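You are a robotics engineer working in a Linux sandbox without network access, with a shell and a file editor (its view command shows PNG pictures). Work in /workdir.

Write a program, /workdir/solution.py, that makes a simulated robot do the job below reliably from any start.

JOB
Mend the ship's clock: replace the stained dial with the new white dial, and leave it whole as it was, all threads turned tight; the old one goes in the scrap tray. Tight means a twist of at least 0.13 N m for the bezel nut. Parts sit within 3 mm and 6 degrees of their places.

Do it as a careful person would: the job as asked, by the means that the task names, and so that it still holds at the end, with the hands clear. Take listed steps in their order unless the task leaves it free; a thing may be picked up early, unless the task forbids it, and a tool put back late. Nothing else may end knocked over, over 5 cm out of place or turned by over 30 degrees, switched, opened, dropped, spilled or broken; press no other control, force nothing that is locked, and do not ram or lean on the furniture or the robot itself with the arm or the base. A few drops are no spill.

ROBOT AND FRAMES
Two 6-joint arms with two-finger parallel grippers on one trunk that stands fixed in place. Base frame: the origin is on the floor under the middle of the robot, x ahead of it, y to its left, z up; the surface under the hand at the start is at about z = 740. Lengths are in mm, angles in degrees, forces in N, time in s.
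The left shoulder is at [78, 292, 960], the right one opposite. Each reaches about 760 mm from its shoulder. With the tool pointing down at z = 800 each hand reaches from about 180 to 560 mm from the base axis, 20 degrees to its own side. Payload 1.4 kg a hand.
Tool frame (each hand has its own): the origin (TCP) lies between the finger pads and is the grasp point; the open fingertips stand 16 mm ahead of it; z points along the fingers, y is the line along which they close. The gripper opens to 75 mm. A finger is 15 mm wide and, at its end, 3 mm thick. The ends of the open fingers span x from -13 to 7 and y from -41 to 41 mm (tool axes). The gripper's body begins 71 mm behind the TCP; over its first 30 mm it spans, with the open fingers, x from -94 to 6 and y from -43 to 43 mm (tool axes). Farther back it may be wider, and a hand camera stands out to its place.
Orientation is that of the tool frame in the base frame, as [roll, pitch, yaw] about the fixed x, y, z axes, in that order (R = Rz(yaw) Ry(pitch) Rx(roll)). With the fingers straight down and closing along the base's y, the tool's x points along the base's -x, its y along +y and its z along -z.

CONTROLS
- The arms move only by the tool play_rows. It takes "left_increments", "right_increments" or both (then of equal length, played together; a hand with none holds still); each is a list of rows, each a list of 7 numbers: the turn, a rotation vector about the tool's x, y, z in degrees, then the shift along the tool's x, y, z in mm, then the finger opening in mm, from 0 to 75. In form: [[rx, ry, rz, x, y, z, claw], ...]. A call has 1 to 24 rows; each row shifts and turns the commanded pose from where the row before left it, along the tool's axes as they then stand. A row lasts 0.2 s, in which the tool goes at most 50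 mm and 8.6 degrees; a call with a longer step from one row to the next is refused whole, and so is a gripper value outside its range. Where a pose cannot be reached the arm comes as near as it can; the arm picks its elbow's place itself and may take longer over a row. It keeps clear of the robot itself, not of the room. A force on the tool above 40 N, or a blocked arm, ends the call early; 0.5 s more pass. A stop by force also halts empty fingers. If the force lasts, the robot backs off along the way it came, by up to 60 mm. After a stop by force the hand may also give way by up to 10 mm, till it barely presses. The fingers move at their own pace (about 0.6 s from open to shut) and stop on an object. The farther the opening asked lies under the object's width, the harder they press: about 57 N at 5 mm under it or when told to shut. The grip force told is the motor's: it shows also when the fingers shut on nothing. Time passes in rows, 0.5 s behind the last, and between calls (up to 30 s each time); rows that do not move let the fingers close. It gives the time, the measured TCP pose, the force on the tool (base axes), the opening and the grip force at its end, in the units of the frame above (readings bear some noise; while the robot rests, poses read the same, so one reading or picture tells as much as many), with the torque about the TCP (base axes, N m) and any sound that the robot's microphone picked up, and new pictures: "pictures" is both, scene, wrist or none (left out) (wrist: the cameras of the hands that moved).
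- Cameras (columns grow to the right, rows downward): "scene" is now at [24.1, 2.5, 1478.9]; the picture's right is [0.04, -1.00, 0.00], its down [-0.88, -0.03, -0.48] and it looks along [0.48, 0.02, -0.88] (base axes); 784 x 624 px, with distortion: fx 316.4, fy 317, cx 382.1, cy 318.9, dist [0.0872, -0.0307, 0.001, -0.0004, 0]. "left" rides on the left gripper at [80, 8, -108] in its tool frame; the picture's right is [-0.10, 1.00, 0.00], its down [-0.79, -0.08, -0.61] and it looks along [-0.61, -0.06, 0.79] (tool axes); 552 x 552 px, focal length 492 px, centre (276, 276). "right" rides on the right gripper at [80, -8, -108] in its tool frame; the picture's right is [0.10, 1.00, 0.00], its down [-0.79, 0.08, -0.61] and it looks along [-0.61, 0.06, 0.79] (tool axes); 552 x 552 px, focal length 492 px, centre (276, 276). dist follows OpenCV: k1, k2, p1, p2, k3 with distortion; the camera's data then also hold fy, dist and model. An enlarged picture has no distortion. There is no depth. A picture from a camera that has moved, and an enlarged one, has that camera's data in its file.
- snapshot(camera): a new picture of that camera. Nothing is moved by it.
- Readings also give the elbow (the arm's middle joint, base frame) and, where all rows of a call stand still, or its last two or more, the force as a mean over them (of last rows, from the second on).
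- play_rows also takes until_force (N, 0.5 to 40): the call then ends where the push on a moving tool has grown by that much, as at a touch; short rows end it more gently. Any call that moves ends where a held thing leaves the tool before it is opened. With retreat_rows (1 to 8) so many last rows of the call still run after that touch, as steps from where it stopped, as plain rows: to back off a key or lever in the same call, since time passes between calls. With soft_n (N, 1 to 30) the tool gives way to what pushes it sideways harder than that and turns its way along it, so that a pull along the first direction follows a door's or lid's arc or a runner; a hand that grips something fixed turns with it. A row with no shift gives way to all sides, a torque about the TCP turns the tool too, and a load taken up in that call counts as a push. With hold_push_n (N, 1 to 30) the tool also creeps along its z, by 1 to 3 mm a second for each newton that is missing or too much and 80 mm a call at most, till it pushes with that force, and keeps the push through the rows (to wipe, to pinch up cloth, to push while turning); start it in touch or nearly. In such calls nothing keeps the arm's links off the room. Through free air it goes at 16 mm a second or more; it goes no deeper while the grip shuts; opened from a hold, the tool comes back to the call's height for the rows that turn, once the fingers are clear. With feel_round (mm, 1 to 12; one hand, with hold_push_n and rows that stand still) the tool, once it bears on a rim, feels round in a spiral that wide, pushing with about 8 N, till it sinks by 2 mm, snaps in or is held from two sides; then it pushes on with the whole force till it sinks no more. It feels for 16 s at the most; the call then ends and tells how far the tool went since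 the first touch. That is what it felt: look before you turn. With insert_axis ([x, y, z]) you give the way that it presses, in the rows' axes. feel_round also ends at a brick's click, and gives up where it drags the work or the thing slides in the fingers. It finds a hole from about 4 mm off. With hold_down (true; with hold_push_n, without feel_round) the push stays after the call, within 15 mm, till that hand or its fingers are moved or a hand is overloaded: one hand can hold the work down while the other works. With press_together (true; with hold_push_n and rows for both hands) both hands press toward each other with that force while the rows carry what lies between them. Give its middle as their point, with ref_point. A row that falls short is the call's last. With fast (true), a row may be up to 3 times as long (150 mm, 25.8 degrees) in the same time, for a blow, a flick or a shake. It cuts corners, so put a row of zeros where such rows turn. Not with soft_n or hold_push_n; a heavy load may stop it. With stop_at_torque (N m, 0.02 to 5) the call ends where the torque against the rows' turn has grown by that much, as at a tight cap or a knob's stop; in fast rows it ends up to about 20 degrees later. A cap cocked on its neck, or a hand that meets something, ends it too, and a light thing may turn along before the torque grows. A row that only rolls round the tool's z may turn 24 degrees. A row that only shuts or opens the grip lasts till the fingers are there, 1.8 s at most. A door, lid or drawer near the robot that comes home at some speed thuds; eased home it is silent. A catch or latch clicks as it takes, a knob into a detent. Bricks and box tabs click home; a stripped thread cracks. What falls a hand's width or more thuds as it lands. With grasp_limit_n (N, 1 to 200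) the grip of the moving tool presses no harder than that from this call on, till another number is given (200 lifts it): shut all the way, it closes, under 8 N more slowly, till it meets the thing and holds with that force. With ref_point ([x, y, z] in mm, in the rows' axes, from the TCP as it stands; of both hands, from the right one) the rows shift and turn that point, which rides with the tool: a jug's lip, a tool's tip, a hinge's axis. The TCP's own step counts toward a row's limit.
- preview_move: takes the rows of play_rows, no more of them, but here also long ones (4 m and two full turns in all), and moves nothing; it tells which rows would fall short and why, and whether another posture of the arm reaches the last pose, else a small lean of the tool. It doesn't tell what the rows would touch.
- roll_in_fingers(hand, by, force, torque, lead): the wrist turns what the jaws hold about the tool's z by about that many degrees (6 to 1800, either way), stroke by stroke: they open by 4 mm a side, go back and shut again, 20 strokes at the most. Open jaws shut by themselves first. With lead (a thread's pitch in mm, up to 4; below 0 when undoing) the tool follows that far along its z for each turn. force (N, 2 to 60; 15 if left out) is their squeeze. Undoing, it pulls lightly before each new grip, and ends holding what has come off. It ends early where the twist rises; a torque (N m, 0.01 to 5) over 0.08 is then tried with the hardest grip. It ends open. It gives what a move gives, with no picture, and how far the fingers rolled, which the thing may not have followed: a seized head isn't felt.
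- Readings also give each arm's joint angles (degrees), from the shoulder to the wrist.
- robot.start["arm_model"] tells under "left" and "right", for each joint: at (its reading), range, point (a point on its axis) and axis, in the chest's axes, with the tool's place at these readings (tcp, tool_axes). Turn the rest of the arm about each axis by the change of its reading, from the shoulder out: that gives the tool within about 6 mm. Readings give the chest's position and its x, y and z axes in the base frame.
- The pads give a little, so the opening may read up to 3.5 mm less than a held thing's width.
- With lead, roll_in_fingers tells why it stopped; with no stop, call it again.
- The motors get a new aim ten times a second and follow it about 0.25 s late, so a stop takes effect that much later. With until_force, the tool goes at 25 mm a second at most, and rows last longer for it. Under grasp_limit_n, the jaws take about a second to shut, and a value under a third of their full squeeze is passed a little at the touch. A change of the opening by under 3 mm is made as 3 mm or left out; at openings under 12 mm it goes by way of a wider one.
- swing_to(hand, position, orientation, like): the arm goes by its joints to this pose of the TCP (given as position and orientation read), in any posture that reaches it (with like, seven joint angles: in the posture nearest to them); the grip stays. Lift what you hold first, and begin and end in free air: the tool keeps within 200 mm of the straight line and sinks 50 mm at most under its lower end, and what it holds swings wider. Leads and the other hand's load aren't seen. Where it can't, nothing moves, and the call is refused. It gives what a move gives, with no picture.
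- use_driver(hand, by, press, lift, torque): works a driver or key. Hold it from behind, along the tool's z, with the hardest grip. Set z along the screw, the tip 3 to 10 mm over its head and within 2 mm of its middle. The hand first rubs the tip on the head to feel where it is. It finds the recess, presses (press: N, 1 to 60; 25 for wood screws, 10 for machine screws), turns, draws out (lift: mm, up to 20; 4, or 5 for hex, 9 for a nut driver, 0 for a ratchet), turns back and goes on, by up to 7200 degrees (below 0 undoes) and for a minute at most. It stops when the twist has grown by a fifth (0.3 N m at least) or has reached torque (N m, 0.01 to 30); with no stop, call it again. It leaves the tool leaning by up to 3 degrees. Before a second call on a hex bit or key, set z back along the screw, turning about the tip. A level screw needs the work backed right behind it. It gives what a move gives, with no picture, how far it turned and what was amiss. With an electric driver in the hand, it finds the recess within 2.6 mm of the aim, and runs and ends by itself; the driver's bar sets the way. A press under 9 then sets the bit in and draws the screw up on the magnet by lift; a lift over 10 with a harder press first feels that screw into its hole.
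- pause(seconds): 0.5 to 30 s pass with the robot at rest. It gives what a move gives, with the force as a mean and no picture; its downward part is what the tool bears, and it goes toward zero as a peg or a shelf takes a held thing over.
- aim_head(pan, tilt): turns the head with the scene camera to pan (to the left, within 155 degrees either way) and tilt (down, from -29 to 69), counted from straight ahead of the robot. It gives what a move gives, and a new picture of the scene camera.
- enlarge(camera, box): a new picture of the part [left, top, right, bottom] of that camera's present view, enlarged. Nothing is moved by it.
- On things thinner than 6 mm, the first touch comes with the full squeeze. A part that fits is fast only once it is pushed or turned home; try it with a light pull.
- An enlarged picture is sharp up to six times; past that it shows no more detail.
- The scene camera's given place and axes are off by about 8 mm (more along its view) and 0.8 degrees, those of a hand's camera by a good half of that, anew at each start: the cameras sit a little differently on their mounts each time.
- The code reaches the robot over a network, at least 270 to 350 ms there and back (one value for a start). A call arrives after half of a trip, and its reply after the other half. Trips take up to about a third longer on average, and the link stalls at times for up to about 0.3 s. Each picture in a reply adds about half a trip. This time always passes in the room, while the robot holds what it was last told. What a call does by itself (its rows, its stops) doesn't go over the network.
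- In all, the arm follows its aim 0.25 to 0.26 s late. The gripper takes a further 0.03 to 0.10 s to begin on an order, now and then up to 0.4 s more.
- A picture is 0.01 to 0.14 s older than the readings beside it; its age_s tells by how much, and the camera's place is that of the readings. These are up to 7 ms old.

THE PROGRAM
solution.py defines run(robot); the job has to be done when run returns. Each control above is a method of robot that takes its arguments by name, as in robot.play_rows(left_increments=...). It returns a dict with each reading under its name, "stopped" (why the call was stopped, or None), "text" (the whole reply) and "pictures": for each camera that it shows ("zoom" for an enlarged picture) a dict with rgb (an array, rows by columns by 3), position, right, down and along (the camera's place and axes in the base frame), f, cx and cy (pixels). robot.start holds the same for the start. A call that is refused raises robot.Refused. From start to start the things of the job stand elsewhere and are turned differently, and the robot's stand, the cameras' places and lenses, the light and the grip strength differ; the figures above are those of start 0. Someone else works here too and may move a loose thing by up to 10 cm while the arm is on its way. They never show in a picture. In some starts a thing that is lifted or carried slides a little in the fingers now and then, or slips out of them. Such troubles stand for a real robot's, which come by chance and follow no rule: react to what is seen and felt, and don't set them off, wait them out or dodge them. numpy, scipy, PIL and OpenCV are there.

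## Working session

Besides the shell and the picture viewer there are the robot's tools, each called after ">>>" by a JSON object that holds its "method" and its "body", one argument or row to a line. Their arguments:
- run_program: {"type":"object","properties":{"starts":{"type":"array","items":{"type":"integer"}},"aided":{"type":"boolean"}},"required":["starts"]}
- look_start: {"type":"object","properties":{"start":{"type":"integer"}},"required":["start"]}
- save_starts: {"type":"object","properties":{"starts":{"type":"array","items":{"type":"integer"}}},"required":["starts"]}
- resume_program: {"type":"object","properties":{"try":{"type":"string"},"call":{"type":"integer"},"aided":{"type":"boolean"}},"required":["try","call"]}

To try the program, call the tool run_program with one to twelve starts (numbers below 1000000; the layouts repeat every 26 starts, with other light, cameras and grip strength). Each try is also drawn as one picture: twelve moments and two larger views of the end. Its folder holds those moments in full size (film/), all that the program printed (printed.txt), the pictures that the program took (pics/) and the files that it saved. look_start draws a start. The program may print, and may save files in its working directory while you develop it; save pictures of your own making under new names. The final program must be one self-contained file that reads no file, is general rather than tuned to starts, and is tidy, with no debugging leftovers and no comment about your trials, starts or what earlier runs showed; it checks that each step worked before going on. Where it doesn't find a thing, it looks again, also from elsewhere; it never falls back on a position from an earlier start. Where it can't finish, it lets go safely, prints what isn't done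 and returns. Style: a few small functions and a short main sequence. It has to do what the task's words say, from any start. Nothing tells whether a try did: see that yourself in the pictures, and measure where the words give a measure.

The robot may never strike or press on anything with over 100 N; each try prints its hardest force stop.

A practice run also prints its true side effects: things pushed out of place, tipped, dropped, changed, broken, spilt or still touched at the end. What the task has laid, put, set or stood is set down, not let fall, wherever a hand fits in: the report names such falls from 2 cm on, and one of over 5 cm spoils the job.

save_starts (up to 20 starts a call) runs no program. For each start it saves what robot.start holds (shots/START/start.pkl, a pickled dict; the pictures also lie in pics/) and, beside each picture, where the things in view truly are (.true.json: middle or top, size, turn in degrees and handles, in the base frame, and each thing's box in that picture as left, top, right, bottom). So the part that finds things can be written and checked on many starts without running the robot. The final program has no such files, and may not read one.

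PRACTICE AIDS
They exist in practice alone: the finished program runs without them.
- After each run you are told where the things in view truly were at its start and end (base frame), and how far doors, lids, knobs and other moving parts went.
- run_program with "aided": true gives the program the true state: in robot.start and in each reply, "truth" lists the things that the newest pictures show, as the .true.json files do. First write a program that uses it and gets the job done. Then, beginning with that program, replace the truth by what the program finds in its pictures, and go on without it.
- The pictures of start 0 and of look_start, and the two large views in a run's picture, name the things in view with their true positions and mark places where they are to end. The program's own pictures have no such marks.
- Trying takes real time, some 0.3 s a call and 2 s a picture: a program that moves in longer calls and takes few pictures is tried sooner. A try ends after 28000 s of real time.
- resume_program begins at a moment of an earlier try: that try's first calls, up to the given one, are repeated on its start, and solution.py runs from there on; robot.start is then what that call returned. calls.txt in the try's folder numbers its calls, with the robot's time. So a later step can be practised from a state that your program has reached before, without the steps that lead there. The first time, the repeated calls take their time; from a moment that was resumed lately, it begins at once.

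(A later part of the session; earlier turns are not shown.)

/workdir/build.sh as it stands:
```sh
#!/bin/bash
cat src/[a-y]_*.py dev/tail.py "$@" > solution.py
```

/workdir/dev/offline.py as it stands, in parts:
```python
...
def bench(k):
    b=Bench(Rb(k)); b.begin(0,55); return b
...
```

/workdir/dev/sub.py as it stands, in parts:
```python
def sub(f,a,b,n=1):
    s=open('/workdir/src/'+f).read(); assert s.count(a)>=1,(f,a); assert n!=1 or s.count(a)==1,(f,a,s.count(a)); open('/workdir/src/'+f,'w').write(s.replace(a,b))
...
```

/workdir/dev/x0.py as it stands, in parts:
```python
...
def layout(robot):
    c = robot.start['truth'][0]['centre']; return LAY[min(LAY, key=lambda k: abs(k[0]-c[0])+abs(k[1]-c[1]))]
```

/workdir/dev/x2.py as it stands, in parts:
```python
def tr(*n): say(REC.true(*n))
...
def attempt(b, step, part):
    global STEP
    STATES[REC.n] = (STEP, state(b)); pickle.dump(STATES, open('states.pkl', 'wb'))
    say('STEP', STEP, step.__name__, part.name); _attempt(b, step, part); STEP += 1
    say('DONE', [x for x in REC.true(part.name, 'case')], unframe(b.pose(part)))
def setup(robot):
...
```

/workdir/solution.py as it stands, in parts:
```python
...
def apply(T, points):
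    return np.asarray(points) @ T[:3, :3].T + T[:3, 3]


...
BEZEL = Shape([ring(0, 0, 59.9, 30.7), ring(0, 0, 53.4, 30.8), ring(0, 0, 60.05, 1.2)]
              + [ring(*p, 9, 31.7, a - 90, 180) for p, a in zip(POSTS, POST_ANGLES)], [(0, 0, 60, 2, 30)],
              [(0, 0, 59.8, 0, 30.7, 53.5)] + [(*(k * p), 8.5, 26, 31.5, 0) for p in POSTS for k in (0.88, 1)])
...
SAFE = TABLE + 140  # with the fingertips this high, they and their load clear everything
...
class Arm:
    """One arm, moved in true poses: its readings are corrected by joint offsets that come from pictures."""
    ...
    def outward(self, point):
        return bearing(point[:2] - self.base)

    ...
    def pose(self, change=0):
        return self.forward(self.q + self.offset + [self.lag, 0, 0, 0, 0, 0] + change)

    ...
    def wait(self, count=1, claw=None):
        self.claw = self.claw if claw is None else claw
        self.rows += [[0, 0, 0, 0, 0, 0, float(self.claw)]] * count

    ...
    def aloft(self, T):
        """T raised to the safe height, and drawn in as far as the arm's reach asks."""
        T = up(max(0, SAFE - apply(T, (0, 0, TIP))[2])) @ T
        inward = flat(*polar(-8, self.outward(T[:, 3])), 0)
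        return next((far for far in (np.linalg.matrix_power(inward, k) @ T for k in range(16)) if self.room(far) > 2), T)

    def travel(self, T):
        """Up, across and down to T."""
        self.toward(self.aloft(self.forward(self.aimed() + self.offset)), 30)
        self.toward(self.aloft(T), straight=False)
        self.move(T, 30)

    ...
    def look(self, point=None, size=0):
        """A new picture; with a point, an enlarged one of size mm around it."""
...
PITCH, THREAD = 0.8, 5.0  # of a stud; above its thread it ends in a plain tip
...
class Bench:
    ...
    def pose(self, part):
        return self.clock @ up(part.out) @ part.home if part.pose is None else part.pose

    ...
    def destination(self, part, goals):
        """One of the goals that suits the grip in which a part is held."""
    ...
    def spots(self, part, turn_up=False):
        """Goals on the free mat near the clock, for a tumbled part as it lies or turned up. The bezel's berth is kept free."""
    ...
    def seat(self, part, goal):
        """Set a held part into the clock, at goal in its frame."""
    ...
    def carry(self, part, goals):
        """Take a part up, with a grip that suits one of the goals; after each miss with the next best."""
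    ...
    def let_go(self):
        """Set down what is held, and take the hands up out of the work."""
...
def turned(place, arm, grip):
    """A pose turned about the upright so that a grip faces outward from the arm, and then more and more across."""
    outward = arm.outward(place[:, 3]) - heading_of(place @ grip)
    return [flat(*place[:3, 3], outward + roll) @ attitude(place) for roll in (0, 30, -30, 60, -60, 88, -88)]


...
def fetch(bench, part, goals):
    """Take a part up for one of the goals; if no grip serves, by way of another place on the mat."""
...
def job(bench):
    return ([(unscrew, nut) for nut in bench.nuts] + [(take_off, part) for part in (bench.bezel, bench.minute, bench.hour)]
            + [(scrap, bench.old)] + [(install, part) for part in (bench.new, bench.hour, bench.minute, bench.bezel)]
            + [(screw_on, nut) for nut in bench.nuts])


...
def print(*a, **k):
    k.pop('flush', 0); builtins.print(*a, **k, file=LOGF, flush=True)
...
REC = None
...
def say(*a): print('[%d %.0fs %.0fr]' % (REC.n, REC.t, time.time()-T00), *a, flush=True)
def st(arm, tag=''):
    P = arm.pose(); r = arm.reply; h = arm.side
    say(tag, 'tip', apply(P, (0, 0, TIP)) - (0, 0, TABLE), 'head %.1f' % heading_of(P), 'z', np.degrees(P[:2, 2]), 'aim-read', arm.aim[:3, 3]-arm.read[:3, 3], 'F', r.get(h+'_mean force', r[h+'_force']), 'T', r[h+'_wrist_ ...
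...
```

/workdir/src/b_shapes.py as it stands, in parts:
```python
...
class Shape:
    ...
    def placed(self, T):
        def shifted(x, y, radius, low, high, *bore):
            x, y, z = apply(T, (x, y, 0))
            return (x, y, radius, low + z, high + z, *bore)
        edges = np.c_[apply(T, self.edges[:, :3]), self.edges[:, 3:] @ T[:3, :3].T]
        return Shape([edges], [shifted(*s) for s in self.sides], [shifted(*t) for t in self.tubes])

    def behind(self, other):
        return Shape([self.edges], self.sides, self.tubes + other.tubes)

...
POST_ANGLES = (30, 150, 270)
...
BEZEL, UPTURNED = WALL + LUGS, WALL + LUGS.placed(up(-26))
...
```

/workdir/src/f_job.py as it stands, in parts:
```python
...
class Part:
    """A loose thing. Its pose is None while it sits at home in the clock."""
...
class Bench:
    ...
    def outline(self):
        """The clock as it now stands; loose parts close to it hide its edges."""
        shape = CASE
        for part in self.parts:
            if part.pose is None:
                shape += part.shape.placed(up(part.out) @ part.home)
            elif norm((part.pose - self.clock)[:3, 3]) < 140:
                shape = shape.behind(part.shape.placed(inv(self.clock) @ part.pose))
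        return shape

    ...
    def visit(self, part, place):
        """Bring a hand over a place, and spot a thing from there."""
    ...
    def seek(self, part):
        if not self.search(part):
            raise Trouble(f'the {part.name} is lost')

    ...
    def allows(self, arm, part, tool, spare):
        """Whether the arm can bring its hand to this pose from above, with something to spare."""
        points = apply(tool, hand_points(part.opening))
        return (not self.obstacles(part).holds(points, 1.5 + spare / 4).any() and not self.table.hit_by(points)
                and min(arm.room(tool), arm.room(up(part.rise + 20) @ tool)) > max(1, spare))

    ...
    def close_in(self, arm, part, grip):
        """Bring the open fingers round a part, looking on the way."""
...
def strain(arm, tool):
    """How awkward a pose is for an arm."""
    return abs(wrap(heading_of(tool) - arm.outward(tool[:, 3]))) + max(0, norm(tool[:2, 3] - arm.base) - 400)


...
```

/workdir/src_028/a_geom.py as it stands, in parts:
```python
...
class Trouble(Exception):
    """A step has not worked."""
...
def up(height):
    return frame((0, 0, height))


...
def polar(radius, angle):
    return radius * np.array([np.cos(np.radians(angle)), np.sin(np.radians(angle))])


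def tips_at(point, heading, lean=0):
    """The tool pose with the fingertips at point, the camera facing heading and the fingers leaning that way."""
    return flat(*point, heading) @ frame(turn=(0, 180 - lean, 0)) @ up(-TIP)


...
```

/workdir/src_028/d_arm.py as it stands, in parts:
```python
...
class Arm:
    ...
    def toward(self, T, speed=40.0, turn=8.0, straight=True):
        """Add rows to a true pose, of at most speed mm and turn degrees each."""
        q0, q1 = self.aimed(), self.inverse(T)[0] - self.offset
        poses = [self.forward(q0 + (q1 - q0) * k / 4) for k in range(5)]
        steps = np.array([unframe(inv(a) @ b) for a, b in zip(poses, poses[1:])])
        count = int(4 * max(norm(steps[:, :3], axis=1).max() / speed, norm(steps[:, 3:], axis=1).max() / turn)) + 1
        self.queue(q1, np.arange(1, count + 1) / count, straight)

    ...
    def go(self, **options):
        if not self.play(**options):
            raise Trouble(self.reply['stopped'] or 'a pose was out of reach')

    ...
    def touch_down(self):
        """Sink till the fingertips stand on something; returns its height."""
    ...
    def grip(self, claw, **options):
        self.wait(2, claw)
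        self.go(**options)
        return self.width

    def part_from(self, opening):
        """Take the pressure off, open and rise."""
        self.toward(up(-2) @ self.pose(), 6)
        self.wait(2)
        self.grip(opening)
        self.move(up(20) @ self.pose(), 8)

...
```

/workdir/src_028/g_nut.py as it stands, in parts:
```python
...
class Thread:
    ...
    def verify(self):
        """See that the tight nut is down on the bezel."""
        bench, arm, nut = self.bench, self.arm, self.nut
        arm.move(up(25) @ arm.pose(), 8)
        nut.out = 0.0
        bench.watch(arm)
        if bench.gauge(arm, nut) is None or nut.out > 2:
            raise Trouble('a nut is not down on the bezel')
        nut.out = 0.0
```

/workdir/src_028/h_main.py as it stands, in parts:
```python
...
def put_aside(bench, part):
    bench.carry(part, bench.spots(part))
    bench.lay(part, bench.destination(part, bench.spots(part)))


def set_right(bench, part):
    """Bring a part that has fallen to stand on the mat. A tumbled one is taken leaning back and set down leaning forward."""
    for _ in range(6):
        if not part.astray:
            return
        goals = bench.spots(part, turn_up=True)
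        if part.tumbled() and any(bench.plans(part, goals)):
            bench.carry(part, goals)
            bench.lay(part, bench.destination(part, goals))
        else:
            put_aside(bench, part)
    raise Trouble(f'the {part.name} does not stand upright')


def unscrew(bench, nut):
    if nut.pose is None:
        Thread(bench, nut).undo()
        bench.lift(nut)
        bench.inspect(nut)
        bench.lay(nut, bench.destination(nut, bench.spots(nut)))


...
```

View /workdir/tmp/a.png

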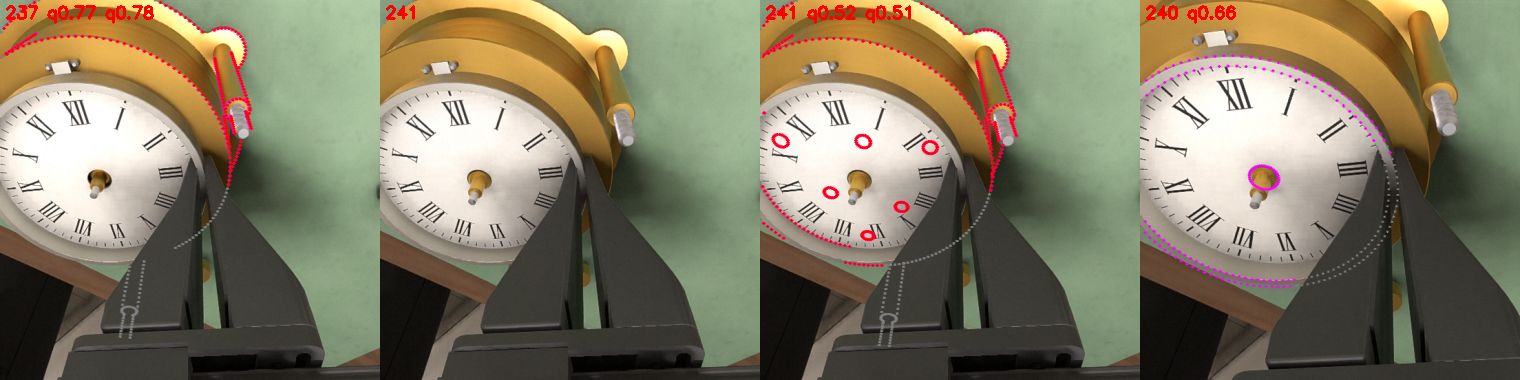

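```bash
cd /workdir && cat > tmp/ed.py <<'EOF'
exec(open('dev/sub.py').read())
sub('f_job.py',"shape.behind(part.shape.placed(inv(self.clock) @ part.pose))","shape.behind(part.shape.placed(up(2) @ inv(self.clock) @ part.pose))")
sub('g_nut.py',"nut.out > 2:","nut.out > 3:")
sub('h_main.py','''def unscrew(bench, nut):''','''def face_up(bench, bezel):
    """Turn the bezel over if it lies on its glass: lifted lightly by a lug, it swivels and is laid over like a page."""
    twin = Part('bezel', UPTURNED, 80, 120, rise=20, width=18)
    course = [(71, 0), (71, 138)] + [(60 - x, z) for z, x in polar(134, np.arange(0, 79, 6)).T]
    for _ in range(4):
        twin.pose = bezel.pose
        if bench.visit(twin, bezel.pose) < bench.visit(bezel, bezel.pose) + 0.03 or twin.astray:
            return
        ways = [(arm, [tips_at((*polar(x, a), z), a) for x, z in course]) for arm in bench.arms for a in POST_ANGLES]
        ways = [(arm, tools) for arm, tools in ways if all(bench.allows(arm, bezel, twin.pose @ tool, 1) for tool in tools)]
        if ways:
            arm, tools = min(ways, key=lambda way: strain(way[0], twin.pose @ way[1][0]))
            bench.close_in(arm, twin, tools[0])
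            arm.touch_down()
            arm.grip(0, grasp_limit_n=8)
            for tool in tools[1:]:
                arm.toward(twin.pose @ tool, 8)
            arm.go()
            arm.part_from(twin.opening)
            arm.grip(75, grasp_limit_n=200)
            bench.seek(bezel)
        else:
            put_aside(bench, bezel)
    raise Trouble('the bezel lies on its glass')


def unscrew(bench, nut):''')
sub('h_main.py','''            set_right(bench, part)
            return step(bench, part)''','''            set_right(bench, part)
            if count and part is bench.bezel and part.pose is not None:
                face_up(bench, part)
            return step(bench, part)''')
EOF
python tmp/ed.py && ./build.sh dev/x0.py dev/x2.py && timeout 500 python dev/fake.py 16 6; cat dev/x6.py | head -60; cat dev/lows.py; cat dev/cover.py
```

```text
== 16 bezel0 minul8 hourl0 stair24 whitl0 hourl0 minul8 bezel0 bezel24 bezel16 bezel0   calls 286 pics 182 sim 925 cpu 70
== 6 bezel0 minul0 hourr0 stair0 whitl0 hourr0 minul0 bezel0 bezer0 bezel0 bezel0   calls 306 pics 185 sim 956 cpu 28
RESUME = ('025_start9', 120)
_play2 = Arm.play
def play(self, **k):
    import sys
    ok = _play2(self, **k); f = sys._getframe(2)
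    if f.f_code.co_name == 'pry':
        st(self, '  pry %s' % f.f_locals.get('angle')); say('     turned', unframe(inv(f.f_locals['start']) @ self.pose()))
        if f.f_locals.get('angle', 1) % 3 == 0 or 'pop' in self.heard:
            self.look(apply(B.clock, (0, 0, 55)), 70); tr('case', 'hand')
    return ok
Arm.play = play
trace(Bench, 'close_in', 'pry')
def main(robot):
    b = setup(robot)
    for part in (b.minute, b.hour):
        b.pry(part); attempt(b, take_off, part)
import re,glob,sys,numpy as np
f=lambda s:np.array([float(x) for x in s.split()])
for run in sorted(sum((glob.glob('runs/%s_start*'%a) for a in sys.argv[2:]),[])):
    L=[l for l in open(run+'/log.txt') if 'fit@' not in l]; o=None
    for l in L:
        m=re.search(r'\] (hover|guide|lower) (.*?) (-> \w+ )?rel\[(.*?)\] h=(\S+) tip \[(.*?)\] head (\S+) z \[(.*?)\] aim-read \[(.*?)\]',l)
        if not m: continue
        rel=f(m.group(4)); z=f(m.group(8)); lean=np.linalg.norm(z); ar=f(m.group(9)); tip=f(m.group(6))
        if m.group(1)=='hover': o=[]; t0=tip; u=z/max(lean,1e-3); name=m.group(2); l0=lean
        if o is None: continue
        if m.group(1)!='lower': o.append('h%.1f o%.1f a%+.1f p%+.1f'%(float(m.group(5)),np.hypot(*rel[:2]),(tip-t0)[:2]@u,ar[2]))
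        else:
            if l0>=float(sys.argv[1]): print(run[5:].replace('start',''),name,'L%.0f'%l0,' | '.join(o),m.group(3))
            o=None
exec(open('dev/refit.py').read())
import time
def bench_of(run,step):
    L=load(run); SS=pickle.load(open(f'runs/{run}/states.pkl','rb')); k=[n for n,(s,_) in SS.items() if s==step][0]; b=bench_at(run,L,k+1); S=SS[k][1]
    b.table=Survey.__new__(Survey); vars(b.table).update(S['table']); b.berth=(0,0,S['berth']); return b
if __name__=='__main__':
  rng=np.random.default_rng(1)
  for run in sys.argv[1:]:
    b=bench_of(run,0); nut=b.nuts[0]; o=[]; t0=time.time()
    for r in (73,80,88,96,110,140):
      s=''
      for a in range(0,360,45):
        a+=rng.uniform(-15,15); xy=b.clock[:2,3]+polar(r,a); nut.astray=True
        T=flat(*xy,TABLE,rng.uniform(0,360))@nut.rests[2]; T[:2,3]+=xy-apply(T,(0,0,7))[:2]; nut.pose=T
        if b.obstacles(nut).holds(apply(T,NUT.edges[:,:3]),0).any(): s+='  . '; continue
        p=next(b.plans(nut,lambda arm,grip:[nut.pose]),None)
        if p is None: s+=' XXX'
        else:
            t=T@p[1]; s+=' %s%2d'%(p[0].side[0],round(np.degrees(np.arcsin(t[:2,2]@polar(1,heading_of(t))))))
      o.append('%d:%s'%(r,s))
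    print(run,b.clock[:2,3],'%.0fs'%(time.time()-t0)); print('\n'.join(o),flush=True)
```

```bash
cd /workdir && cat > dev/x7.py <<'EOF'
def drop(b, part, xy, rng):
    arm = part.arm; way = rng.uniform(0, 360)
    head = arm.outward(xy); off = apply(tips_at((0, 0, 0), head, 0) @ part.held, (0, 0, 0))[:2]
    arm.travel(arm.aloft(tips_at((*(xy - off - polar(15, way)), SAFE), head, 0)))
    arm.toward(arm.aloft(tips_at((*(xy - off - polar(8, way)), SAFE), head, 0)), 8); arm.claw = part.opening
    arm.toward(arm.aloft(tips_at((*(xy - off + polar(15, way)), SAFE), head, 0)), 8); arm.wait(4); arm.play()
    say('DROPPED', part.name, xy); raise Trouble('dropped on purpose')
def far(b):
    nuts = sorted(b.nuts, key=lambda n: -min(norm(a.base - b.pose(n)[:2, 3]) for a in b.arms))
    def seat_only(b, nut):
        def goals(arm, grip): return turned(b.clock @ up(THREAD) @ nut.home, arm, grip)
        if nut.pose is not None:
            nut.out = THREAD; fetch(b, nut, goals); b.seat(nut, inv(b.clock) @ b.destination(nut, goals))
    for nut in (nuts[0], nuts[0], nuts[0], nuts[1], nuts[0]):
        if REC.n > 230: break
        attempt(b, unscrew, nut); attempt(b, seat_only, nut)
    attempt(b, screw_on, nuts[0])
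def drops(b, k):
    rng = np.random.default_rng(k); nut = b.nuts[k % 3]; attempt(b, unscrew, nut)
    while REC.n < 230:
        todo = [b.clock[:2, 3] + polar(rng.uniform(55, 115), rng.uniform(0, 360))]
        def dropper(b, nut):
            if todo:
                xy = todo.pop(); xy[0] = max(xy[0], 215); b.carry(nut, b.spots(nut)); drop(b, nut, xy, rng)
        attempt(b, dropper, nut)
def flip(b, limit):
    for step, part in job(b)[:4]: attempt(b, step, part)
    bezel = b.bezel; twin = Part('bezel', BEZEL, 80, 120, rise=20, width=18); twin.pose = bezel.pose
    course = [(71, 25), (71, 138)] + [(80 - x, z) for z, x in polar(134, np.arange(0, 88, 6)).T]
    ways = [(arm, [tips_at((*polar(x, a), z), a) for x, z in course]) for arm in b.arms for a in POST_ANGLES]
    ways = [(arm, tools) for arm, tools in ways if all(b.allows(arm, bezel, twin.pose @ tool, -3) for tool in tools)]
    arm, tools = min(ways, key=lambda way: strain(way[0], twin.pose @ way[1][0]))
    b.close_in(arm, twin, tools[0]); arm.grip(0, grasp_limit_n=limit); st(arm, 'gripped')
    for i, tool in enumerate(tools[1:]):
        arm.toward(twin.pose @ tool, 8)
        if i in (0, 5, 10, 15): arm.play(); arm.look(); st(arm, 'flip'); tr('glazed')
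    arm.part_from(twin.opening); arm.grip(75, grasp_limit_n=200); arm.look(); tr('glazed')
    todo = [1]
    def once(b, p):
        if todo: todo.pop(); raise Trouble('flipped on purpose')
    attempt(b, once, bezel); tr('glazed')
_play7 = Arm.play
def play(self, **k):
    import sys
    ok = _play7(self, **k)
    if sys._getframe(2).f_code.co_name == 'face_up': st(self, 'page'); self.look(); tr('glazed')
    return ok
def main(robot):
    k = layout(robot); b = setup(robot)
    try:
        if k in (1, 16, 17, 13): far(b)
        elif k in (9, 3, 5): flip(b, {9: 8, 3: 4, 5: 14}[k])
        else: drops(b, k)
        say('ALL DONE'); builtins.print('ALL DONE')
    except Trouble as e: say('GAVE UP', e); builtins.print('GAVE UP', e); b.let_go()
EOF
sed -i '/^_play7/,/^    return ok/d' dev/x7.py && ./build.sh dev/x0.py dev/x2.py dev/x7.py && python -c "
import ast;ast.parse(open('solution.py').read())" && cp -r src src_029
```

```text
(no output)
```

>>> {"method": "run_program", "body": {
  "starts": [1,16,17,13,9,3,5,0,15,7,4,14],
  "aided": true
}}

```text
start 1: the program ran to its end; ended at 893 s after 305 calls; force stops 0; side effects: none; picture: runs/029_start1/film.png
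truly, at the start (base frame, mm): clock case middle [487.0, 65.0, 783.0], turned -110.0 degrees; white dial middle [491.0, 292.0, 745.0], turned -86.0 degrees; glazed bezel middle [472.0, 70.0, 800.0], turned -110.0 degrees; hour hand middle [490.0, 73.0, 792.0], turned -110.0 degrees; minute hand middle [484.0, 51.0, 800.0], turned -110.0 degrees; bezel nut middle [494.0, -3.0, 822.0], turned -110.0 degrees; bezel nut middle [536.0, 113.0, 822.0], turned -110.0 degrees; bezel nut middle [415.0, 91.0, 822.0], turned -110.0 degrees; stained dial middle [483.0, 66.0, 789.0], turned -110.0 degrees; scrap tray top [419.0, -141.0, 744.0], turned -83.0 degrees; steel clamp nut middle [280.0, 472.0, 747.0], turned -90.0 degrees; tail runner middle [350.0, 582.0, 766.0], turned -90.0 degrees; red lock knob middle [338.0, 472.0, 746.0], turned -90.0 degrees; rest saddle middle [417.0, 474.0, 759.0], turned -90.0 degrees; black drill chuck middle [278.0, 687.0, 766.0], turned 10.0 degrees; scrap tray middle [419.0, -141.0, 748.0], turned -83.0 degrees
truly, at the end (base frame, mm): clock case middle [486.0, 65.0, 783.0], turned -111.0 degrees; white dial middle [491.0, 292.0, 745.0], turned -86.0 degrees; glazed bezel middle [472.0, 70.0, 800.0], turned -111.0 degrees; hour hand middle [489.0, 73.0, 792.0], turned -111.0 degrees; minute hand middle [483.0, 50.0, 800.0], turned -111.0 degrees; bezel nut middle [492.0, -4.0, 822.0], turned 101.0 degrees; bezel nut middle [536.0, 111.0, 827.0], turned -56.0 degrees; bezel nut middle [415.0, 92.0, 822.0], turned -111.0 degrees; stained dial middle [483.0, 66.0, 789.0], turned -111.0 degrees; scrap tray top [419.0, -141.0, 744.0], turned -83.0 degrees; scrap tray middle [419.0, -141.0, 748.0], turned -83.0 degrees; ship clock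 leaflet middle [710.0, 39.0, 873.0], turned -89.0 degrees; steel clamp nut middle [280.0, 472.0, 747.0], turned -90.0 degrees; red lock knob middle [338.0, 472.0, 746.0], turned -90.0 degrees; rest saddle middle [417.0, 474.0, 759.0], turned -90.0 degrees; tail runner middle [350.0, 582.0, 766.0], turned -90.0 degrees
ALL DONE
calls 305 sim 890.3 real 3907

start 16: the program ran to its end; ended at 887 s after 324 calls; force stops 0; side effects: none; picture: runs/029_start16/film.png
truly, at the start (base frame, mm): clock case middle [494.0, 72.0, 783.0], turned -94.0 degrees; white dial middle [504.0, 300.0, 745.0], turned -66.0 degrees; glazed bezel middle [479.0, 73.0, 800.0], turned -94.0 degrees; minute hand middle [495.0, 57.0, 800.0], turned -94.0 degrees; bezel nut middle [520.0, 8.0, 822.0], turned -94.0 degrees; bezel nut middle [528.0, 131.0, 822.0], turned -94.0 degrees; bezel nut middle [418.0, 77.0, 822.0], turned -94.0 degrees; stained dial middle [490.0, 72.0, 789.0], turned -94.0 degrees; steel clamp nut middle [330.0, 522.0, 747.0], turned -90.0 degrees; red lock knob middle [388.0, 522.0, 746.0], turned -90.0 degrees; scrap tray middle [530.0, -182.0, 748.0], turned -90.0 degrees; rest saddle middle [467.0, 524.0, 759.0], turned -90.0 degrees; tailstock middle [558.0, 519.0, 780.0], turned -90.0 degrees
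truly, at the end (base frame, mm): clock case middle [495.0, 71.0, 783.0], turned -92.0 degrees; glazed bezel middle [480.0, 72.0, 800.0], turned -92.0 degrees; hour hand middle [495.0, 80.0, 792.0], turned -92.0 degrees; minute hand middle [496.0, 56.0, 800.0], turned -92.0 degrees; bezel nut middle [522.0, 8.0, 822.0], turned 90.0 degrees; bezel nut middle [528.0, 131.0, 827.0], turned 19.0 degrees; bezel nut middle [419.0, 74.0, 822.0], turned -92.0 degrees; stained dial middle [491.0, 71.0, 789.0], turned -92.0 degrees; scrap tray top [530.0, -182.0, 744.0], turned -90.0 degrees; scrap tray middle [530.0, -182.0, 748.0], turned -90.0 degrees; ship clock leaflet middle [805.0, 161.0, 873.0], turned -91.0 degrees
ALL DONE
calls 324 sim 885.6 real 3789

start 17: the program ran to its end; ended at 810 s after 301 calls; force stops 0; side effects: none; picture: runs/029_start17/film.png
truly, at the start (base frame, mm): clock case middle [489.0, 79.0, 783.0], turned -141.0 degrees; white dial middle [480.0, 332.0, 745.0], turned -134.0 degrees; glazed bezel middle [479.0, 91.0, 800.0], turned -141.0 degrees; hour hand middle [495.0, 85.0, 792.0], turned -141.0 degrees; minute hand middle [479.0, 68.0, 800.0], turned -141.0 degrees; bezel nut middle [459.0, 17.0, 822.0], turned -141.0 degrees; bezel nut middle [555.0, 94.0, 822.0], turned -141.0 degrees; bezel nut middle [441.0, 139.0, 822.0], turned -141.0 degrees; stained dial middle [486.0, 82.0, 789.0], turned -141.0 degrees; scrap tray top [530.0, -182.0, 744.0], turned -90.0 degrees; scrap tray middle [530.0, -182.0, 748.0], turned -90.0 degrees; red lock knob middle [388.0, 522.0, 746.0], turned -90.0 degrees; rest saddle middle [466.0, 524.0, 759.0], turned -90.0 degrees; ship clock leaflet middle [747.0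, 59.0, 873.0], turned -83.0 degrees; tailstock middle [558.0, 519.0, 780.0], turned -90.0 degrees
truly, at the end (base frame, mm): clock case middle [488.0, 82.0, 783.0], turned -138.0 degrees; glazed bezel middle [478.0, 93.0, 800.0], turned -138.0 degrees; hour hand middle [494.0, 88.0, 792.0], turned -138.0 degrees; minute hand middle [478.0, 71.0, 800.0], turned -138.0 degrees; bezel nut middle [462.0, 18.0, 827.0], turned 151.0 degrees; bezel nut middle [554.0, 100.0, 822.0], turned -56.0 degrees; bezel nut middle [437.0, 139.0, 822.0], turned -138.0 degrees; stained dial middle [486.0, 84.0, 789.0], turned -138.0 degrees; scrap tray top [530.0, -182.0, 744.0], turned -90.0 degrees; ship clock leaflet middle [747.0, 59.0, 873.0], turned -83.0 degrees; scrap tray middle [530.0, -182.0, 748.0], turned -90.0 degrees; tailstock middle [558.0, 519.0, 780.0], turned -90.0 degrees
ALL DONE
calls 301 sim 808.4 real 3674

start 13: the program ran to its end; ended at 797 s after 288 calls; force stops 0; side effects: none; picture: runs/029_start13/film.png
truly, at the start (base frame, mm): clock case middle [452.0, 47.0, 783.0], turned -89.0 degrees; white dial middle [395.0, 258.0, 745.0], turned 110.0 degrees; glazed bezel middle [437.0, 47.0, 800.0], turned -89.0 degrees; hour hand middle [452.0, 56.0, 792.0], turned -89.0 degrees; minute hand middle [455.0, 33.0, 800.0], turned -89.0 degrees; bezel nut middle [484.0, -14.0, 822.0], turned -89.0 degrees; bezel nut middle [481.0, 109.0, 822.0], turned -89.0 degrees; bezel nut middle [376.0, 45.0, 822.0], turned -89.0 degrees; stained dial middle [449.0, 47.0, 789.0], turned -89.0 degrees; scrap tray top [430.0, -182.0, 744.0], turned -90.0 degrees; scrap tray middle [430.0, -182.0, 748.0], turned -90.0 degrees;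 ship clock leaflet middle [671.0, 49.0, 873.0], turned -94.0 degrees
truly, at the end (base frame, mm): clock case middle [457.0, 46.0, 783.0], turned -86.0 degrees; white dial middle [444.0, 340.0, 745.0], turned 109.0 degrees; glazed bezel middle [442.0, 45.0, 800.0], turned -86.0 degrees; hour hand middle [456.0, 54.0, 792.0], turned -86.0 degrees; minute hand middle [460.0, 31.0, 800.0], turned -86.0 degrees; bezel nut middle [492.0, -13.0, 822.0], turned 74.0 degrees; bezel nut middle [482.0, 109.0, 827.0], turned 46.0 degrees; bezel nut middle [381.0, 40.0, 822.0], turned -86.0 degrees; stained dial middle [453.0, 45.0, 789.0], turned -86.0 degrees; scrap tray top [430.0, -182.0, 744.0], turned -90.0 degrees; ship clock leaflet middle [671.0, 49.0, 873.0], turned -94.0 degrees; scrap tray middle [430.0, -182.0, 748.0], turned -90.0 degrees; red lock knob middle [288.0, 522.0, 746.0], turned -90.0 degrees; steel clamp nut middle [230.0, 522.0, 747.0], turned -90.0 degrees; rest saddle middle [366.0, 524.0, 759.0], turned -90.0 degrees; tailstock middle [458.0, 519.0, 780.0], turned -90.0 degrees
ALL DONE
calls 288 sim 793.7 real 3549

start 9: the program ran to its end; ended at 376 s after 119 calls; force stops 0; side effects: none; picture: runs/029_start9/film.png
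truly, at the start (base frame, mm): clock case middle [407.0, 48.0, 783.0], turned -48.0 degrees; white dial middle [389.0, 374.0, 745.0], turned 149.0 degrees; glazed bezel middle [395.0, 38.0, 800.0], turned -48.0 degrees; hour hand middle [401.0, 54.0, 792.0], turned -48.0 degrees; minute hand middle [418.0, 38.0, 800.0], turned -48.0 degrees; bezel nut middle [470.0, 22.0, 822.0], turned -48.0 degrees; bezel nut middle [388.0, 114.0, 822.0], turned -48.0 degrees; bezel nut middle [350.0, -3.0, 822.0], turned -48.0 degrees; stained dial middle [404.0, 45.0, 789.0], turned -48.0 degrees; scrap tray top [430.0, -182.0, 744.0], turned -90.0 degrees; scrap tray middle [430.0, -182.0, 748.0], turned -90.0 degrees; ship clock leaflet middle [693.0, -6.0, 873.0], turned -97.0 degrees
truly, at the end (base frame, mm): clock case middle [407.0, 48.0, 783.0], turned -48.0 degrees; white dial middle [389.0, 374.0, 745.0], turned 149.0 degrees; glazed bezel middle [323.0, 218.0, 756.0], turned -44.0 degrees; hour hand middle [401.0, 54.0, 792.0], turned -48.0 degrees; minute hand middle [418.0, 38.0, 800.0], turned -48.0 degrees; bezel nut middle [322.0, -49.0, 746.0], turned 72.0 degrees; bezel nut middle [458.0, 181.0, 746.0], turned 147.0 degrees; bezel nut middle [325.0, -97.0, 746.0], turned 119.0 degrees; stained dial middle [404.0, 45.0, 789.0], turned -48.0 degrees; scrap tray top [430.0, -182.0, 744.0], turned -90.0 degrees; rest saddle middle [367.0, 524.0, 759.0], turned -90.0 degrees; tailstock middle [458.0, 519.0, 780.0], turned -90.0 degrees; scrap tray middle [430.0, -182.0, 748.0], turned -90.0 degrees; ship clock leaflet middle [693.0, -6.0, 873.0], turned -97.0 degrees
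                  ~~~~^^^^^^^^^^^^^^^^^^^^^^^^^^^
  File "solution.py", line 1711, in flip
    arm, tools = min(ways, key=lambda way: strain(way[0], twin.pose @ way[1][0]))
                 ~~~^^^^^^^^^^^^^^^^^^^^^^^^^^^^^^^^^^^^^^^^^^^^^^^^^^^^^^^^^^^^^
ValueError: min() iterable argument is empty

calls 119 sim 374.8 real 1648

start 3: the program ran to its end; ended at 393 s after 120 calls; force stops 0; side effects: none; picture: runs/029_start3/film.png
truly, at the start (base frame, mm): clock case middle [390.0, 44.0, 783.0], turned -43.0 degrees; white dial middle [395.0, 244.0, 745.0], turned 92.0 degrees; glazed bezel middle [380.0, 33.0, 800.0], turned -43.0 degrees; hour hand middle [384.0, 50.0, 792.0], turned -43.0 degrees; minute hand middle [402.0, 36.0, 800.0], turned -43.0 degrees; bezel nut middle [456.0, 24.0, 822.0], turned -43.0 degrees; bezel nut middle [366.0, 108.0, 822.0], turned -43.0 degrees; bezel nut middle [338.0, -12.0, 822.0], turned -43.0 degrees; stained dial middle [388.0, 41.0, 789.0], turned -43.0 degrees; scrap tray top [530.0, -182.0, 744.0], turned -90.0 degrees; scrap tray middle [530.0, -182.0, 748.0], turned -90.0 degrees
truly, at the end (base frame, mm): clock case middle [390.0, 44.0, 783.0], turned -43.0 degrees; white dial middle [395.0, 244.0, 745.0], turned 92.0 degrees; glazed bezel middle [547.0, 185.0, 756.0], turned 33.0 degrees; hour hand middle [384.0, 50.0, 792.0], turned -43.0 degrees; minute hand middle [402.0, 35.0, 800.0], turned -43.0 degrees; bezel nut middle [312.0, -57.0, 746.0], turned 67.0 degrees; bezel nut middle [335.0, 156.0, 746.0], turned -164.0 degrees; bezel nut middle [362.0, -78.0, 746.0], turned 100.0 degrees; stained dial middle [388.0, 41.0, 789.0], turned -43.0 degrees; scrap tray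 top [530.0, -182.0, 744.0], turned -90.0 degrees; ship clock leaflet middle [763.0, 82.0, 873.0], turned -102.0 degrees; tailstock middle [558.0, 519.0, 780.0], turned -90.0 degrees; scrap tray middle [530.0, -182.0, 748.0], turned -90.0 degrees; tail runner middle [400.0, 632.0, 766.0], turned -90.0 degrees
                  ~~~~^^^^^^^^^^^^^^^^^^^^^^^^^^^
  File "solution.py", line 1711, in flip
    arm, tools = min(ways, key=lambda way: strain(way[0], twin.pose @ way[1][0]))
                 ~~~^^^^^^^^^^^^^^^^^^^^^^^^^^^^^^^^^^^^^^^^^^^^^^^^^^^^^^^^^^^^^
ValueError: min() iterable argument is empty

calls 120 sim 392.6 real 1644

start 5: the program ran to its end; ended at 1065 s after 316 calls; force stops 0; side effects: none; picture: runs/029_start5/film.png
truly, at the start (base frame, mm): clock case middle [368.0, -29.0, 783.0], turned -115.0 degrees; white dial middle [368.0, 195.0, 745.0], turned 9.0 degrees; glazed bezel middle [354.0, -22.0, 800.0], turned -115.0 degrees; hour hand middle [371.0, -21.0, 792.0], turned -115.0 degrees; minute hand middle [364.0, -43.0, 800.0], turned -115.0 degrees; bezel nut middle [369.0, -97.0, 822.0], turned -115.0 degrees; bezel nut middle [421.0, 15.0, 822.0], turned -115.0 degrees; bezel nut middle [298.0, 3.0, 822.0], turned -115.0 degrees; stained dial middle [365.0, -27.0, 789.0], turned -115.0 degrees; scrap tray top [430.0, -232.0, 744.0], turned -90.0 degrees; scrap tray middle [430.0, -232.0, 748.0], turned -90.0 degrees; ship clock leaflet middle [663.0, 76.0, 873.0], turned -89.0 degrees; red lock knob middle [288.0, 472.0, 746.0], turned -90.0 degrees; rest saddle middle [367.0, 474.0, 759.0], turned -90.0 degrees; tailstock middle [458.0, 469.0, 780.0], turned -90.0 degrees
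truly, at the end (base frame, mm): clock case middle [368.0, -29.0, 783.0], turned -115.0 degrees; white dial middle [373.0, 191.0, 745.0], turned 9.0 degrees; glazed bezel middle [239.0, 297.0, 756.0], turned 104.0 degrees; hour hand middle [371.0, -21.0, 792.0], turned -115.0 degrees; minute hand middle [363.0, -43.0, 800.0], turned -115.0 degrees; bezel nut middle [419.0, 79.0, 746.0], turned 59.0 degrees; bezel nut middle [457.0, 115.0, 746.0], turned 78.0 degrees; stained dial middle [364.0, -27.0, 789.0], turned -115.0 degrees; scrap tray top [430.0, -232.0, 744.0], turned -90.0 degrees; red lock knob middle [288.0, 472.0, 746.0], turned -90.0 degrees; steel clamp nut middle [230.0, 472.0, 747.0], turned -90.0 degrees; rest saddle middle [367.0, 474.0, 759.0], turned -90.0 degrees; tail runner middle [300.0, 582.0, 766.0], turned -90.0 degrees; tailstock middle [458.0, 469.0, 780.0], turned -90.0 degrees; black drill chuck middle [228.0, 687.0, 766.0], turned 10.0 degrees; step chuck middle [300.0, 697.0, 766.0], turned -90.0 degrees
ALL DONE
calls 316 sim 1064.6 real 3679

start 0: the program ran to its end; ended at 814 s after 372 calls; force stops 0; side effects: none; picture: runs/029_start0/film.png
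truly, at the start (base frame, mm): clock case middle [380.0, 77.0, 783.0], turned -106.0 degrees; white dial middle [629.0, 258.0, 745.0], turned -102.0 degrees; glazed bezel middle [365.0, 81.0, 800.0], turned -106.0 degrees; hour hand middle [382.0, 86.0, 792.0], turned -106.0 degrees; minute hand middle [377.0, 63.0, 800.0], turned -106.0 degrees; bezel nut middle [391.0, 10.0, 822.0], turned -106.0 degrees; bezel nut middle [426.0, 128.0, 822.0], turned -106.0 degrees; bezel nut middle [306.0, 99.0, 822.0], turned -106.0 degrees; stained dial middle [376.0, 78.0, 789.0], turned -106.0 degrees; scrap tray top [480.0, -232.0, 744.0], turned -90.0 degrees; scrap tray middle [480.0, -232.0, 748.0], turned -90.0 degrees; steel clamp nut middle [280.0, 472.0, 747.0], turned -90.0 degrees; red lock knob middle [338.0, 472.0, 746.0], turned -90.0 degrees; rest saddle middle [417.0, 474.0, 759.0], turned -90.0 degrees; ship clock leaflet middle [719.0, -111.0, 873.0], turned -101.0 degrees; tailstock middle [508.0, 469.0, 780.0], turned -90.0 degrees
truly, at the end (base frame, mm): clock case middle [380.0, 77.0, 783.0], turned -106.0 degrees; white dial middle [629.0, 258.0, 745.0], turned -102.0 degrees; glazed bezel middle [365.0, 81.0, 800.0], turned -106.0 degrees; hour hand middle [382.0, 85.0, 792.0], turned -106.0 degrees; minute hand middle [377.0, 63.0, 800.0], turned -106.0 degrees; bezel nut middle [457.0, 122.0, 746.0], turned 83.0 degrees; bezel nut middle [426.0, 128.0, 822.0], turned -106.0 degrees; bezel nut middle [306.0, 98.0, 822.0], turned -106.0 degrees; stained dial middle [376.0, 78.0, 789.0], turned -106.0 degrees; scrap tray top [480.0, -232.0, 744.0], turned -90.0 degrees; scrap tray middle [480.0, -232.0, 748.0], turned -90.0 degrees; ship clock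 leaflet middle [719.0, -111.0, 873.0], turned -101.0 degrees; tail runner middle [350.0, 582.0, 766.0], turned -90.0 degrees
GAVE UP dropper has failed for the bezel nut
calls 372 sim 813.5 real 2888

start 15: the program ran to its end; ended at 811 s after 282 calls; force stops 0; side effects: none; picture: runs/029_start15/film.png
truly, at the start (base frame, mm): clock case middle [321.0, 9.0, 783.0], turned -76.0 degrees; white dial middle [488.0, 315.0, 745.0], turned -94.0 degrees; glazed bezel middle [306.0, 6.0, 800.0], turned -76.0 degrees; hour hand middle [319.0, 18.0, 792.0], turned -76.0 degrees; minute hand middle [326.0, -4.0, 800.0], turned -76.0 degrees; bezel nut middle [365.0, -43.0, 822.0], turned -76.0 degrees; bezel nut middle [335.0, 76.0, 822.0], turned -76.0 degrees; bezel nut middle [247.0, -9.0, 822.0], turned -76.0 degrees; stained dial middle [317.0, 8.0, 789.0], turned -76.0 degrees; scrap tray top [430.0, -232.0, 744.0], turned -90.0 degrees; scrap tray middle [430.0, -232.0, 748.0], turned -90.0 degrees; ship clock leaflet middle [643.0, -110.0, 873.0], turned -93.0 degrees; red lock knob middle [288.0, 472.0, 746.0], turned -90.0 degrees; steel clamp nut middle [230.0, 472.0, 747.0], turned -90.0 degrees; rest saddle middle [367.0, 474.0, 759.0], turned -90.0 degrees
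truly, at the end (base frame, mm): clock case middle [321.0, 9.0, 783.0], turned -76.0 degrees; white dial middle [488.0, 315.0, 745.0], turned -94.0 degrees; glazed bezel middle [306.0, 5.0, 800.0], turned -76.0 degrees; hour hand middle [319.0, 18.0, 792.0], turned -76.0 degrees; minute hand middle [326.0, -5.0, 800.0], turned -76.0 degrees; bezel nut middle [311.0, 133.0, 746.0], turned 76.0 degrees; bezel nut middle [335.0, 76.0, 822.0], turned -76.0 degrees; bezel nut middle [247.0, -10.0, 822.0], turned -76.0 degrees; stained dial middle [317.0, 8.0, 789.0], turned -76.0 degrees; scrap tray top [430.0, -232.0, 744.0], turned -90.0 degrees; scrap tray middle [430.0, -232.0, 748.0], turned -90.0 degrees; red lock knob middle [288.0, 472.0, 746.0], turned -90.0 degrees; steel clamp nut middle [230.0, 472.0, 747.0], turned -90.0 degrees; rest saddle middle [367.0, 474.0, 759.0], turned -90.0 degrees; tail runner middle [300.0, 582.0, 766.0], turned -90.0 degrees; ship clock leaflet middle [643.0, -110.0, 873.0], turned -93.0 degrees
ALL DONE
calls 282 sim 810.8 real 3287

start 7: the program ran to its end; ended at 568 s after 232 calls; force stops 0; side effects: none; picture: runs/029_start7/film.png
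truly, at the start (base frame, mm): clock case middle [362.0, -40.0, 783.0], turned -114.0 degrees; white dial middle [446.0, 158.0, 745.0], turned -66.0 degrees; glazed bezel middle [348.0, -33.0, 800.0], turned -114.0 degrees; hour hand middle [365.0, -32.0, 792.0], turned -114.0 degrees; minute hand middle [358.0, -54.0, 800.0], turned -114.0 degrees; bezel nut middle [364.0, -108.0, 822.0], turned -114.0 degrees; bezel nut middle [414.0, 4.0, 822.0], turned -114.0 degrees; bezel nut middle [292.0, -8.0, 822.0], turned -114.0 degrees; stained dial middle [358.0, -38.0, 789.0], turned -114.0 degrees; scrap tray top [430.0, -232.0, 744.0], turned -90.0 degrees; scrap tray middle [430.0, -232.0, 748.0], turned -90.0 degrees; ship clock leaflet middle [648.0, 69.0, 873.0], turned -87.0 degrees
truly, at the end (base frame, mm): clock case middle [362.0, -39.0, 783.0], turned -114.0 degrees; white dial middle [446.0, 158.0, 745.0], turned -66.0 degrees; glazed bezel middle [348.0, -33.0, 800.0], turned -114.0 degrees; hour hand middle [365.0, -31.0, 792.0], turned -114.0 degrees; minute hand middle [358.0, -53.0, 800.0], turned -114.0 degrees; bezel nut middle [364.0, -108.0, 822.0], turned -114.0 degrees; bezel nut middle [224.0, -19.0, 746.0], turned -121.0 degrees; bezel nut middle [292.0, -8.0, 822.0], turned -114.0 degrees; stained dial middle [359.0, -38.0, 789.0], turned -114.0 degrees; red lock knob middle [288.0, 472.0, 746.0], turned -90.0 degrees; steel clamp nut middle [230.0, 472.0, 747.0], turned -90.0 degrees; rest saddle middle [367.0, 474.0, 759.0], turned -90.0 degrees; tail runner middle [300.0, 582.0, 766.0], turned -90.0 degrees; tailstock middle [458.0, 469.0, 780.0], turned -90.0 degrees; scrap tray middle [430.0, -232.0, 748.0], turned -90.0 degrees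; black drill chuck middle [228.0, 687.0, 766.0], turned 10.0 degrees
ALL DONE
calls 232 sim 567.3 real 2041

start 4: the program ran to its end; ended at 700 s after 231 calls; force stops 0; side effects: none; picture: runs/029_start4/film.png
truly, at the start (base frame, mm): clock case middle [324.0, -9.0, 783.0], turned -130.0 degrees; white dial middle [431.0, 179.0, 745.0], turned -179.0 degrees; glazed bezel middle [313.0, 0.0, 800.0], turned -130.0 degrees; hour hand middle [330.0, -3.0, 792.0], turned -130.0 degrees; minute hand middle [317.0, -22.0, 800.0], turned -130.0 degrees; bezel nut middle [308.0, -76.0, 822.0], turned -130.0 degrees; bezel nut middle [387.0, 18.0, 822.0], turned -130.0 degrees; bezel nut middle [266.0, 40.0, 822.0], turned -130.0 degrees; stained dial middle [322.0, -7.0, 789.0], turned -130.0 degrees; scrap tray top [480.0, -232.0, 744.0], turned -90.0 degrees; scrap tray middle [480.0, -232.0, 748.0], turned -90.0 degrees
truly, at the end (base frame, mm): clock case middle [324.0, -9.0, 783.0], turned -130.0 degrees; white dial middle [431.0, 179.0, 745.0], turned -179.0 degrees; glazed bezel middle [313.0, 0.0, 800.0], turned -130.0 degrees; hour hand middle [330.0, -3.0, 792.0], turned -130.0 degrees; minute hand middle [317.0, -22.0, 800.0], turned -130.0 degrees; bezel nut middle [308.0, -76.0, 822.0], turned -130.0 degrees; bezel nut middle [201.0, -20.0, 746.0], turned 25.0 degrees; bezel nut middle [266.0, 40.0, 822.0], turned -130.0 degrees; stained dial middle [322.0, -7.0, 789.0], turned -130.0 degrees; scrap tray top [480.0, -232.0, 744.0], turned -90.0 degrees; steel clamp nut middle [280.0, 472.0, 747.0], turned -90.0 degrees; red lock knob middle [338.0, 472.0, 746.0], turned -90.0 degrees; rest saddle middle [417.0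, 474.0, 759.0], turned -90.0 degrees; tail runner middle [350.0, 582.0, 766.0], turned -90.0 degrees; tailstock middle [508.0, 469.0, 780.0], turned -90.0 degrees; scrap tray middle [480.0, -232.0, 748.0], turned -90.0 degrees
ALL DONE
calls 231 sim 699.2 real 2388

start 14: the program ran to its end; ended at 701 s after 275 calls; force stops 0; side effects: sc nut2 on the floor; picture: runs/029_start14/film.png
truly, at the start (base frame, mm): clock case middle [269.0, 45.0, 783.0], turned -61.0 degrees; white dial middle [496.0, 0.0, 745.0], turned 11.0 degrees; glazed bezel middle [256.0, 38.0, 800.0], turned -61.0 degrees; hour hand middle [265.0, 53.0, 792.0], turned -61.0 degrees; minute hand middle [278.0, 34.0, 800.0], turned -61.0 degrees; bezel nut middle [326.0, 6.0, 822.0], turned -61.0 degrees; bezel nut middle [266.0, 114.0, 822.0], turned -61.0 degrees; bezel nut middle [203.0, 8.0, 822.0], turned -61.0 degrees; stained dial middle [266.0, 44.0, 789.0], turned -61.0 degrees; scrap tray top [430.0, -182.0, 744.0], turned -90.0 degrees; scrap tray middle [430.0, -182.0, 748.0], turned -90.0 degrees; ship clock leaflet middle [694.0, -25.0, 873.0], turned -91.0 degrees
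truly, at the end (base frame, mm): clock case middle [269.0, 45.0, 783.0], turned -61.0 degrees; white dial middle [496.0, 0.0, 745.0], turned 11.0 degrees; glazed bezel middle [256.0, 38.0, 800.0], turned -61.0 degrees; hour hand middle [265.0, 53.0, 792.0], turned -61.0 degrees; minute hand middle [278.0, 34.0, 800.0], turned -61.0 degrees; bezel nut middle [326.0, 6.0, 822.0], turned -61.0 degrees; bezel nut middle [266.0, 114.0, 822.0], turned -61.0 degrees; stained dial middle [266.0, 44.0, 789.0], turned -61.0 degrees; scrap tray top [430.0, -182.0, 744.0], turned -90.0 degrees; scrap tray middle [430.0, -182.0, 748.0], turned -90.0 degrees; red lock knob middle [288.0, 522.0, 746.0], turned -90.0 degrees; steel clamp nut middle [230.0, 522.0, 747.0], turned -90.0 degrees; rest saddle middle [367.0, 524.0, 759.0], turned -90.0 degrees; tail runner middle [300.0, 632.0, 766.0], turned -90.0 degrees; tailstock middle [458.0, 519.0, 780.0], turned -90.0 degrees; ship clock leaflet middle [694.0, -25.0, 873.0], turned -91.0 degrees
GAVE UP dropper has failed for the bezel nut
calls 275 sim 701.1 real 2367
```

```bash
cd /workdir; for r in 1 16 17 13; do echo == $r; grep -E "^[a-z_]+: |GAVE|DROPPED" runs/029_start$r/log.txt | uniq -c | cut -c1-140; done; python dev/lows.py 7 029 | cut -c1-260
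```

```text
== 1
      1 unscrew: stopped in row 8 (right hand): the held thing left the tool; the commanded pose is now the measured one
== 16
      1 unscrew: stopped in row 4 (left hand): the held thing left the tool; the commanded pose is now the measured one
      1 unscrew: stopped in row 6 (left hand): the held thing left the tool; the commanded pose is now the measured one
== 17
      1 unscrew: stopped in row 8 (left hand): the held thing left the tool; the commanded pose is now the measured one
== 13
      1 unscrew: stopped in row 8 (right hand): the held thing left the tool; the commanded pose is now the measured one
029_1 bezel nut L24 h6.3 o0.3 a+0.0 p+1.9 | h2.0 o0.9 a-1.0 p+1.1 -> True 
029_1 bezel nut L24 h7.7 o0.4 a+0.0 p+0.7 | h2.6 o0.8 a-0.8 p+1.2 | h-0.2 o0.5 a-0.5 p-0.6 -> True 
029_1 bezel nut L23 h5.8 o0.6 a+0.0 p+2.6 | h3.4 o0.4 a+0.4 p+0.5 | h-0.5 o0.4 a+1.2 p-0.4 -> True 
029_1 bezel nut L24 h6.2 o0.6 a+0.0 p+2.9 | h2.9 o0.5 a+0.4 p+1.6 | h-0.3 o0.7 a+0.9 p+0.6 -> True 
029_13 bezel nut L17 h9.4 o1.1 a+0.0 p+2.0 | h6.4 o1.2 a+2.1 p-0.6 | h0.4 o1.4 a-0.1 p-0.3 -> True 
029_13 bezel nut L17 h4.5 o1.7 a+0.0 p+4.5 | h0.2 o0.6 a+1.2 p+3.2 -> True 
029_13 bezel nut L17 h10.5 o0.8 a+0.0 p+3.1 | h7.1 o1.9 a+1.1 p+1.0 | h1.6 o2.9 a-3.5 p+0.6 -> True 
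029_16 bezel nut L24 h6.8 o1.2 a+0.0 p+5.6 | h1.5 o0.3 a-1.4 p+6.8 -> True 
029_16 bezel nut L24 h7.1 o1.4 a+0.0 p+0.1 | h4.0 o1.5 a-1.2 p-1.1 | h-0.9 o0.3 a+0.6 p-0.6 -> True 
029_16 bezel nut L25 h10.5 o1.9 a+0.0 p+1.2 | h5.9 o0.4 a-0.6 p+1.5 | h1.8 o0.2 a-1.1 p+1.5 -> True 
029_16 bezel nut L25 h9.0 o1.2 a+0.0 p+2.9 | h4.3 o1.1 a-2.2 p+3.4 | h3.0 o0.2 a-1.5 p+0.6 | h-0.2 o0.1 a-1.0 p+0.3 -> True 
029_17 bezel nut L24 h7.4 o0.9 a+0.0 p+0.6 | h2.5 o2.0 a-1.1 p+1.4 -> True 
029_17 bezel nut L24 h8.8 o0.8 a+0.0 p+0.7 | h4.8 o0.3 a-0.9 p+0.2 | h0.6 o1.3 a-1.7 p-0.1 -> True 
029_17 bezel nut L24 h6.1 o0.2 a+0.0 p+1.8 | h4.1 o1.3 a-1.3 p-0.4 | h0.4 o1.1 a-1.0 p-1.4 -> True 
```

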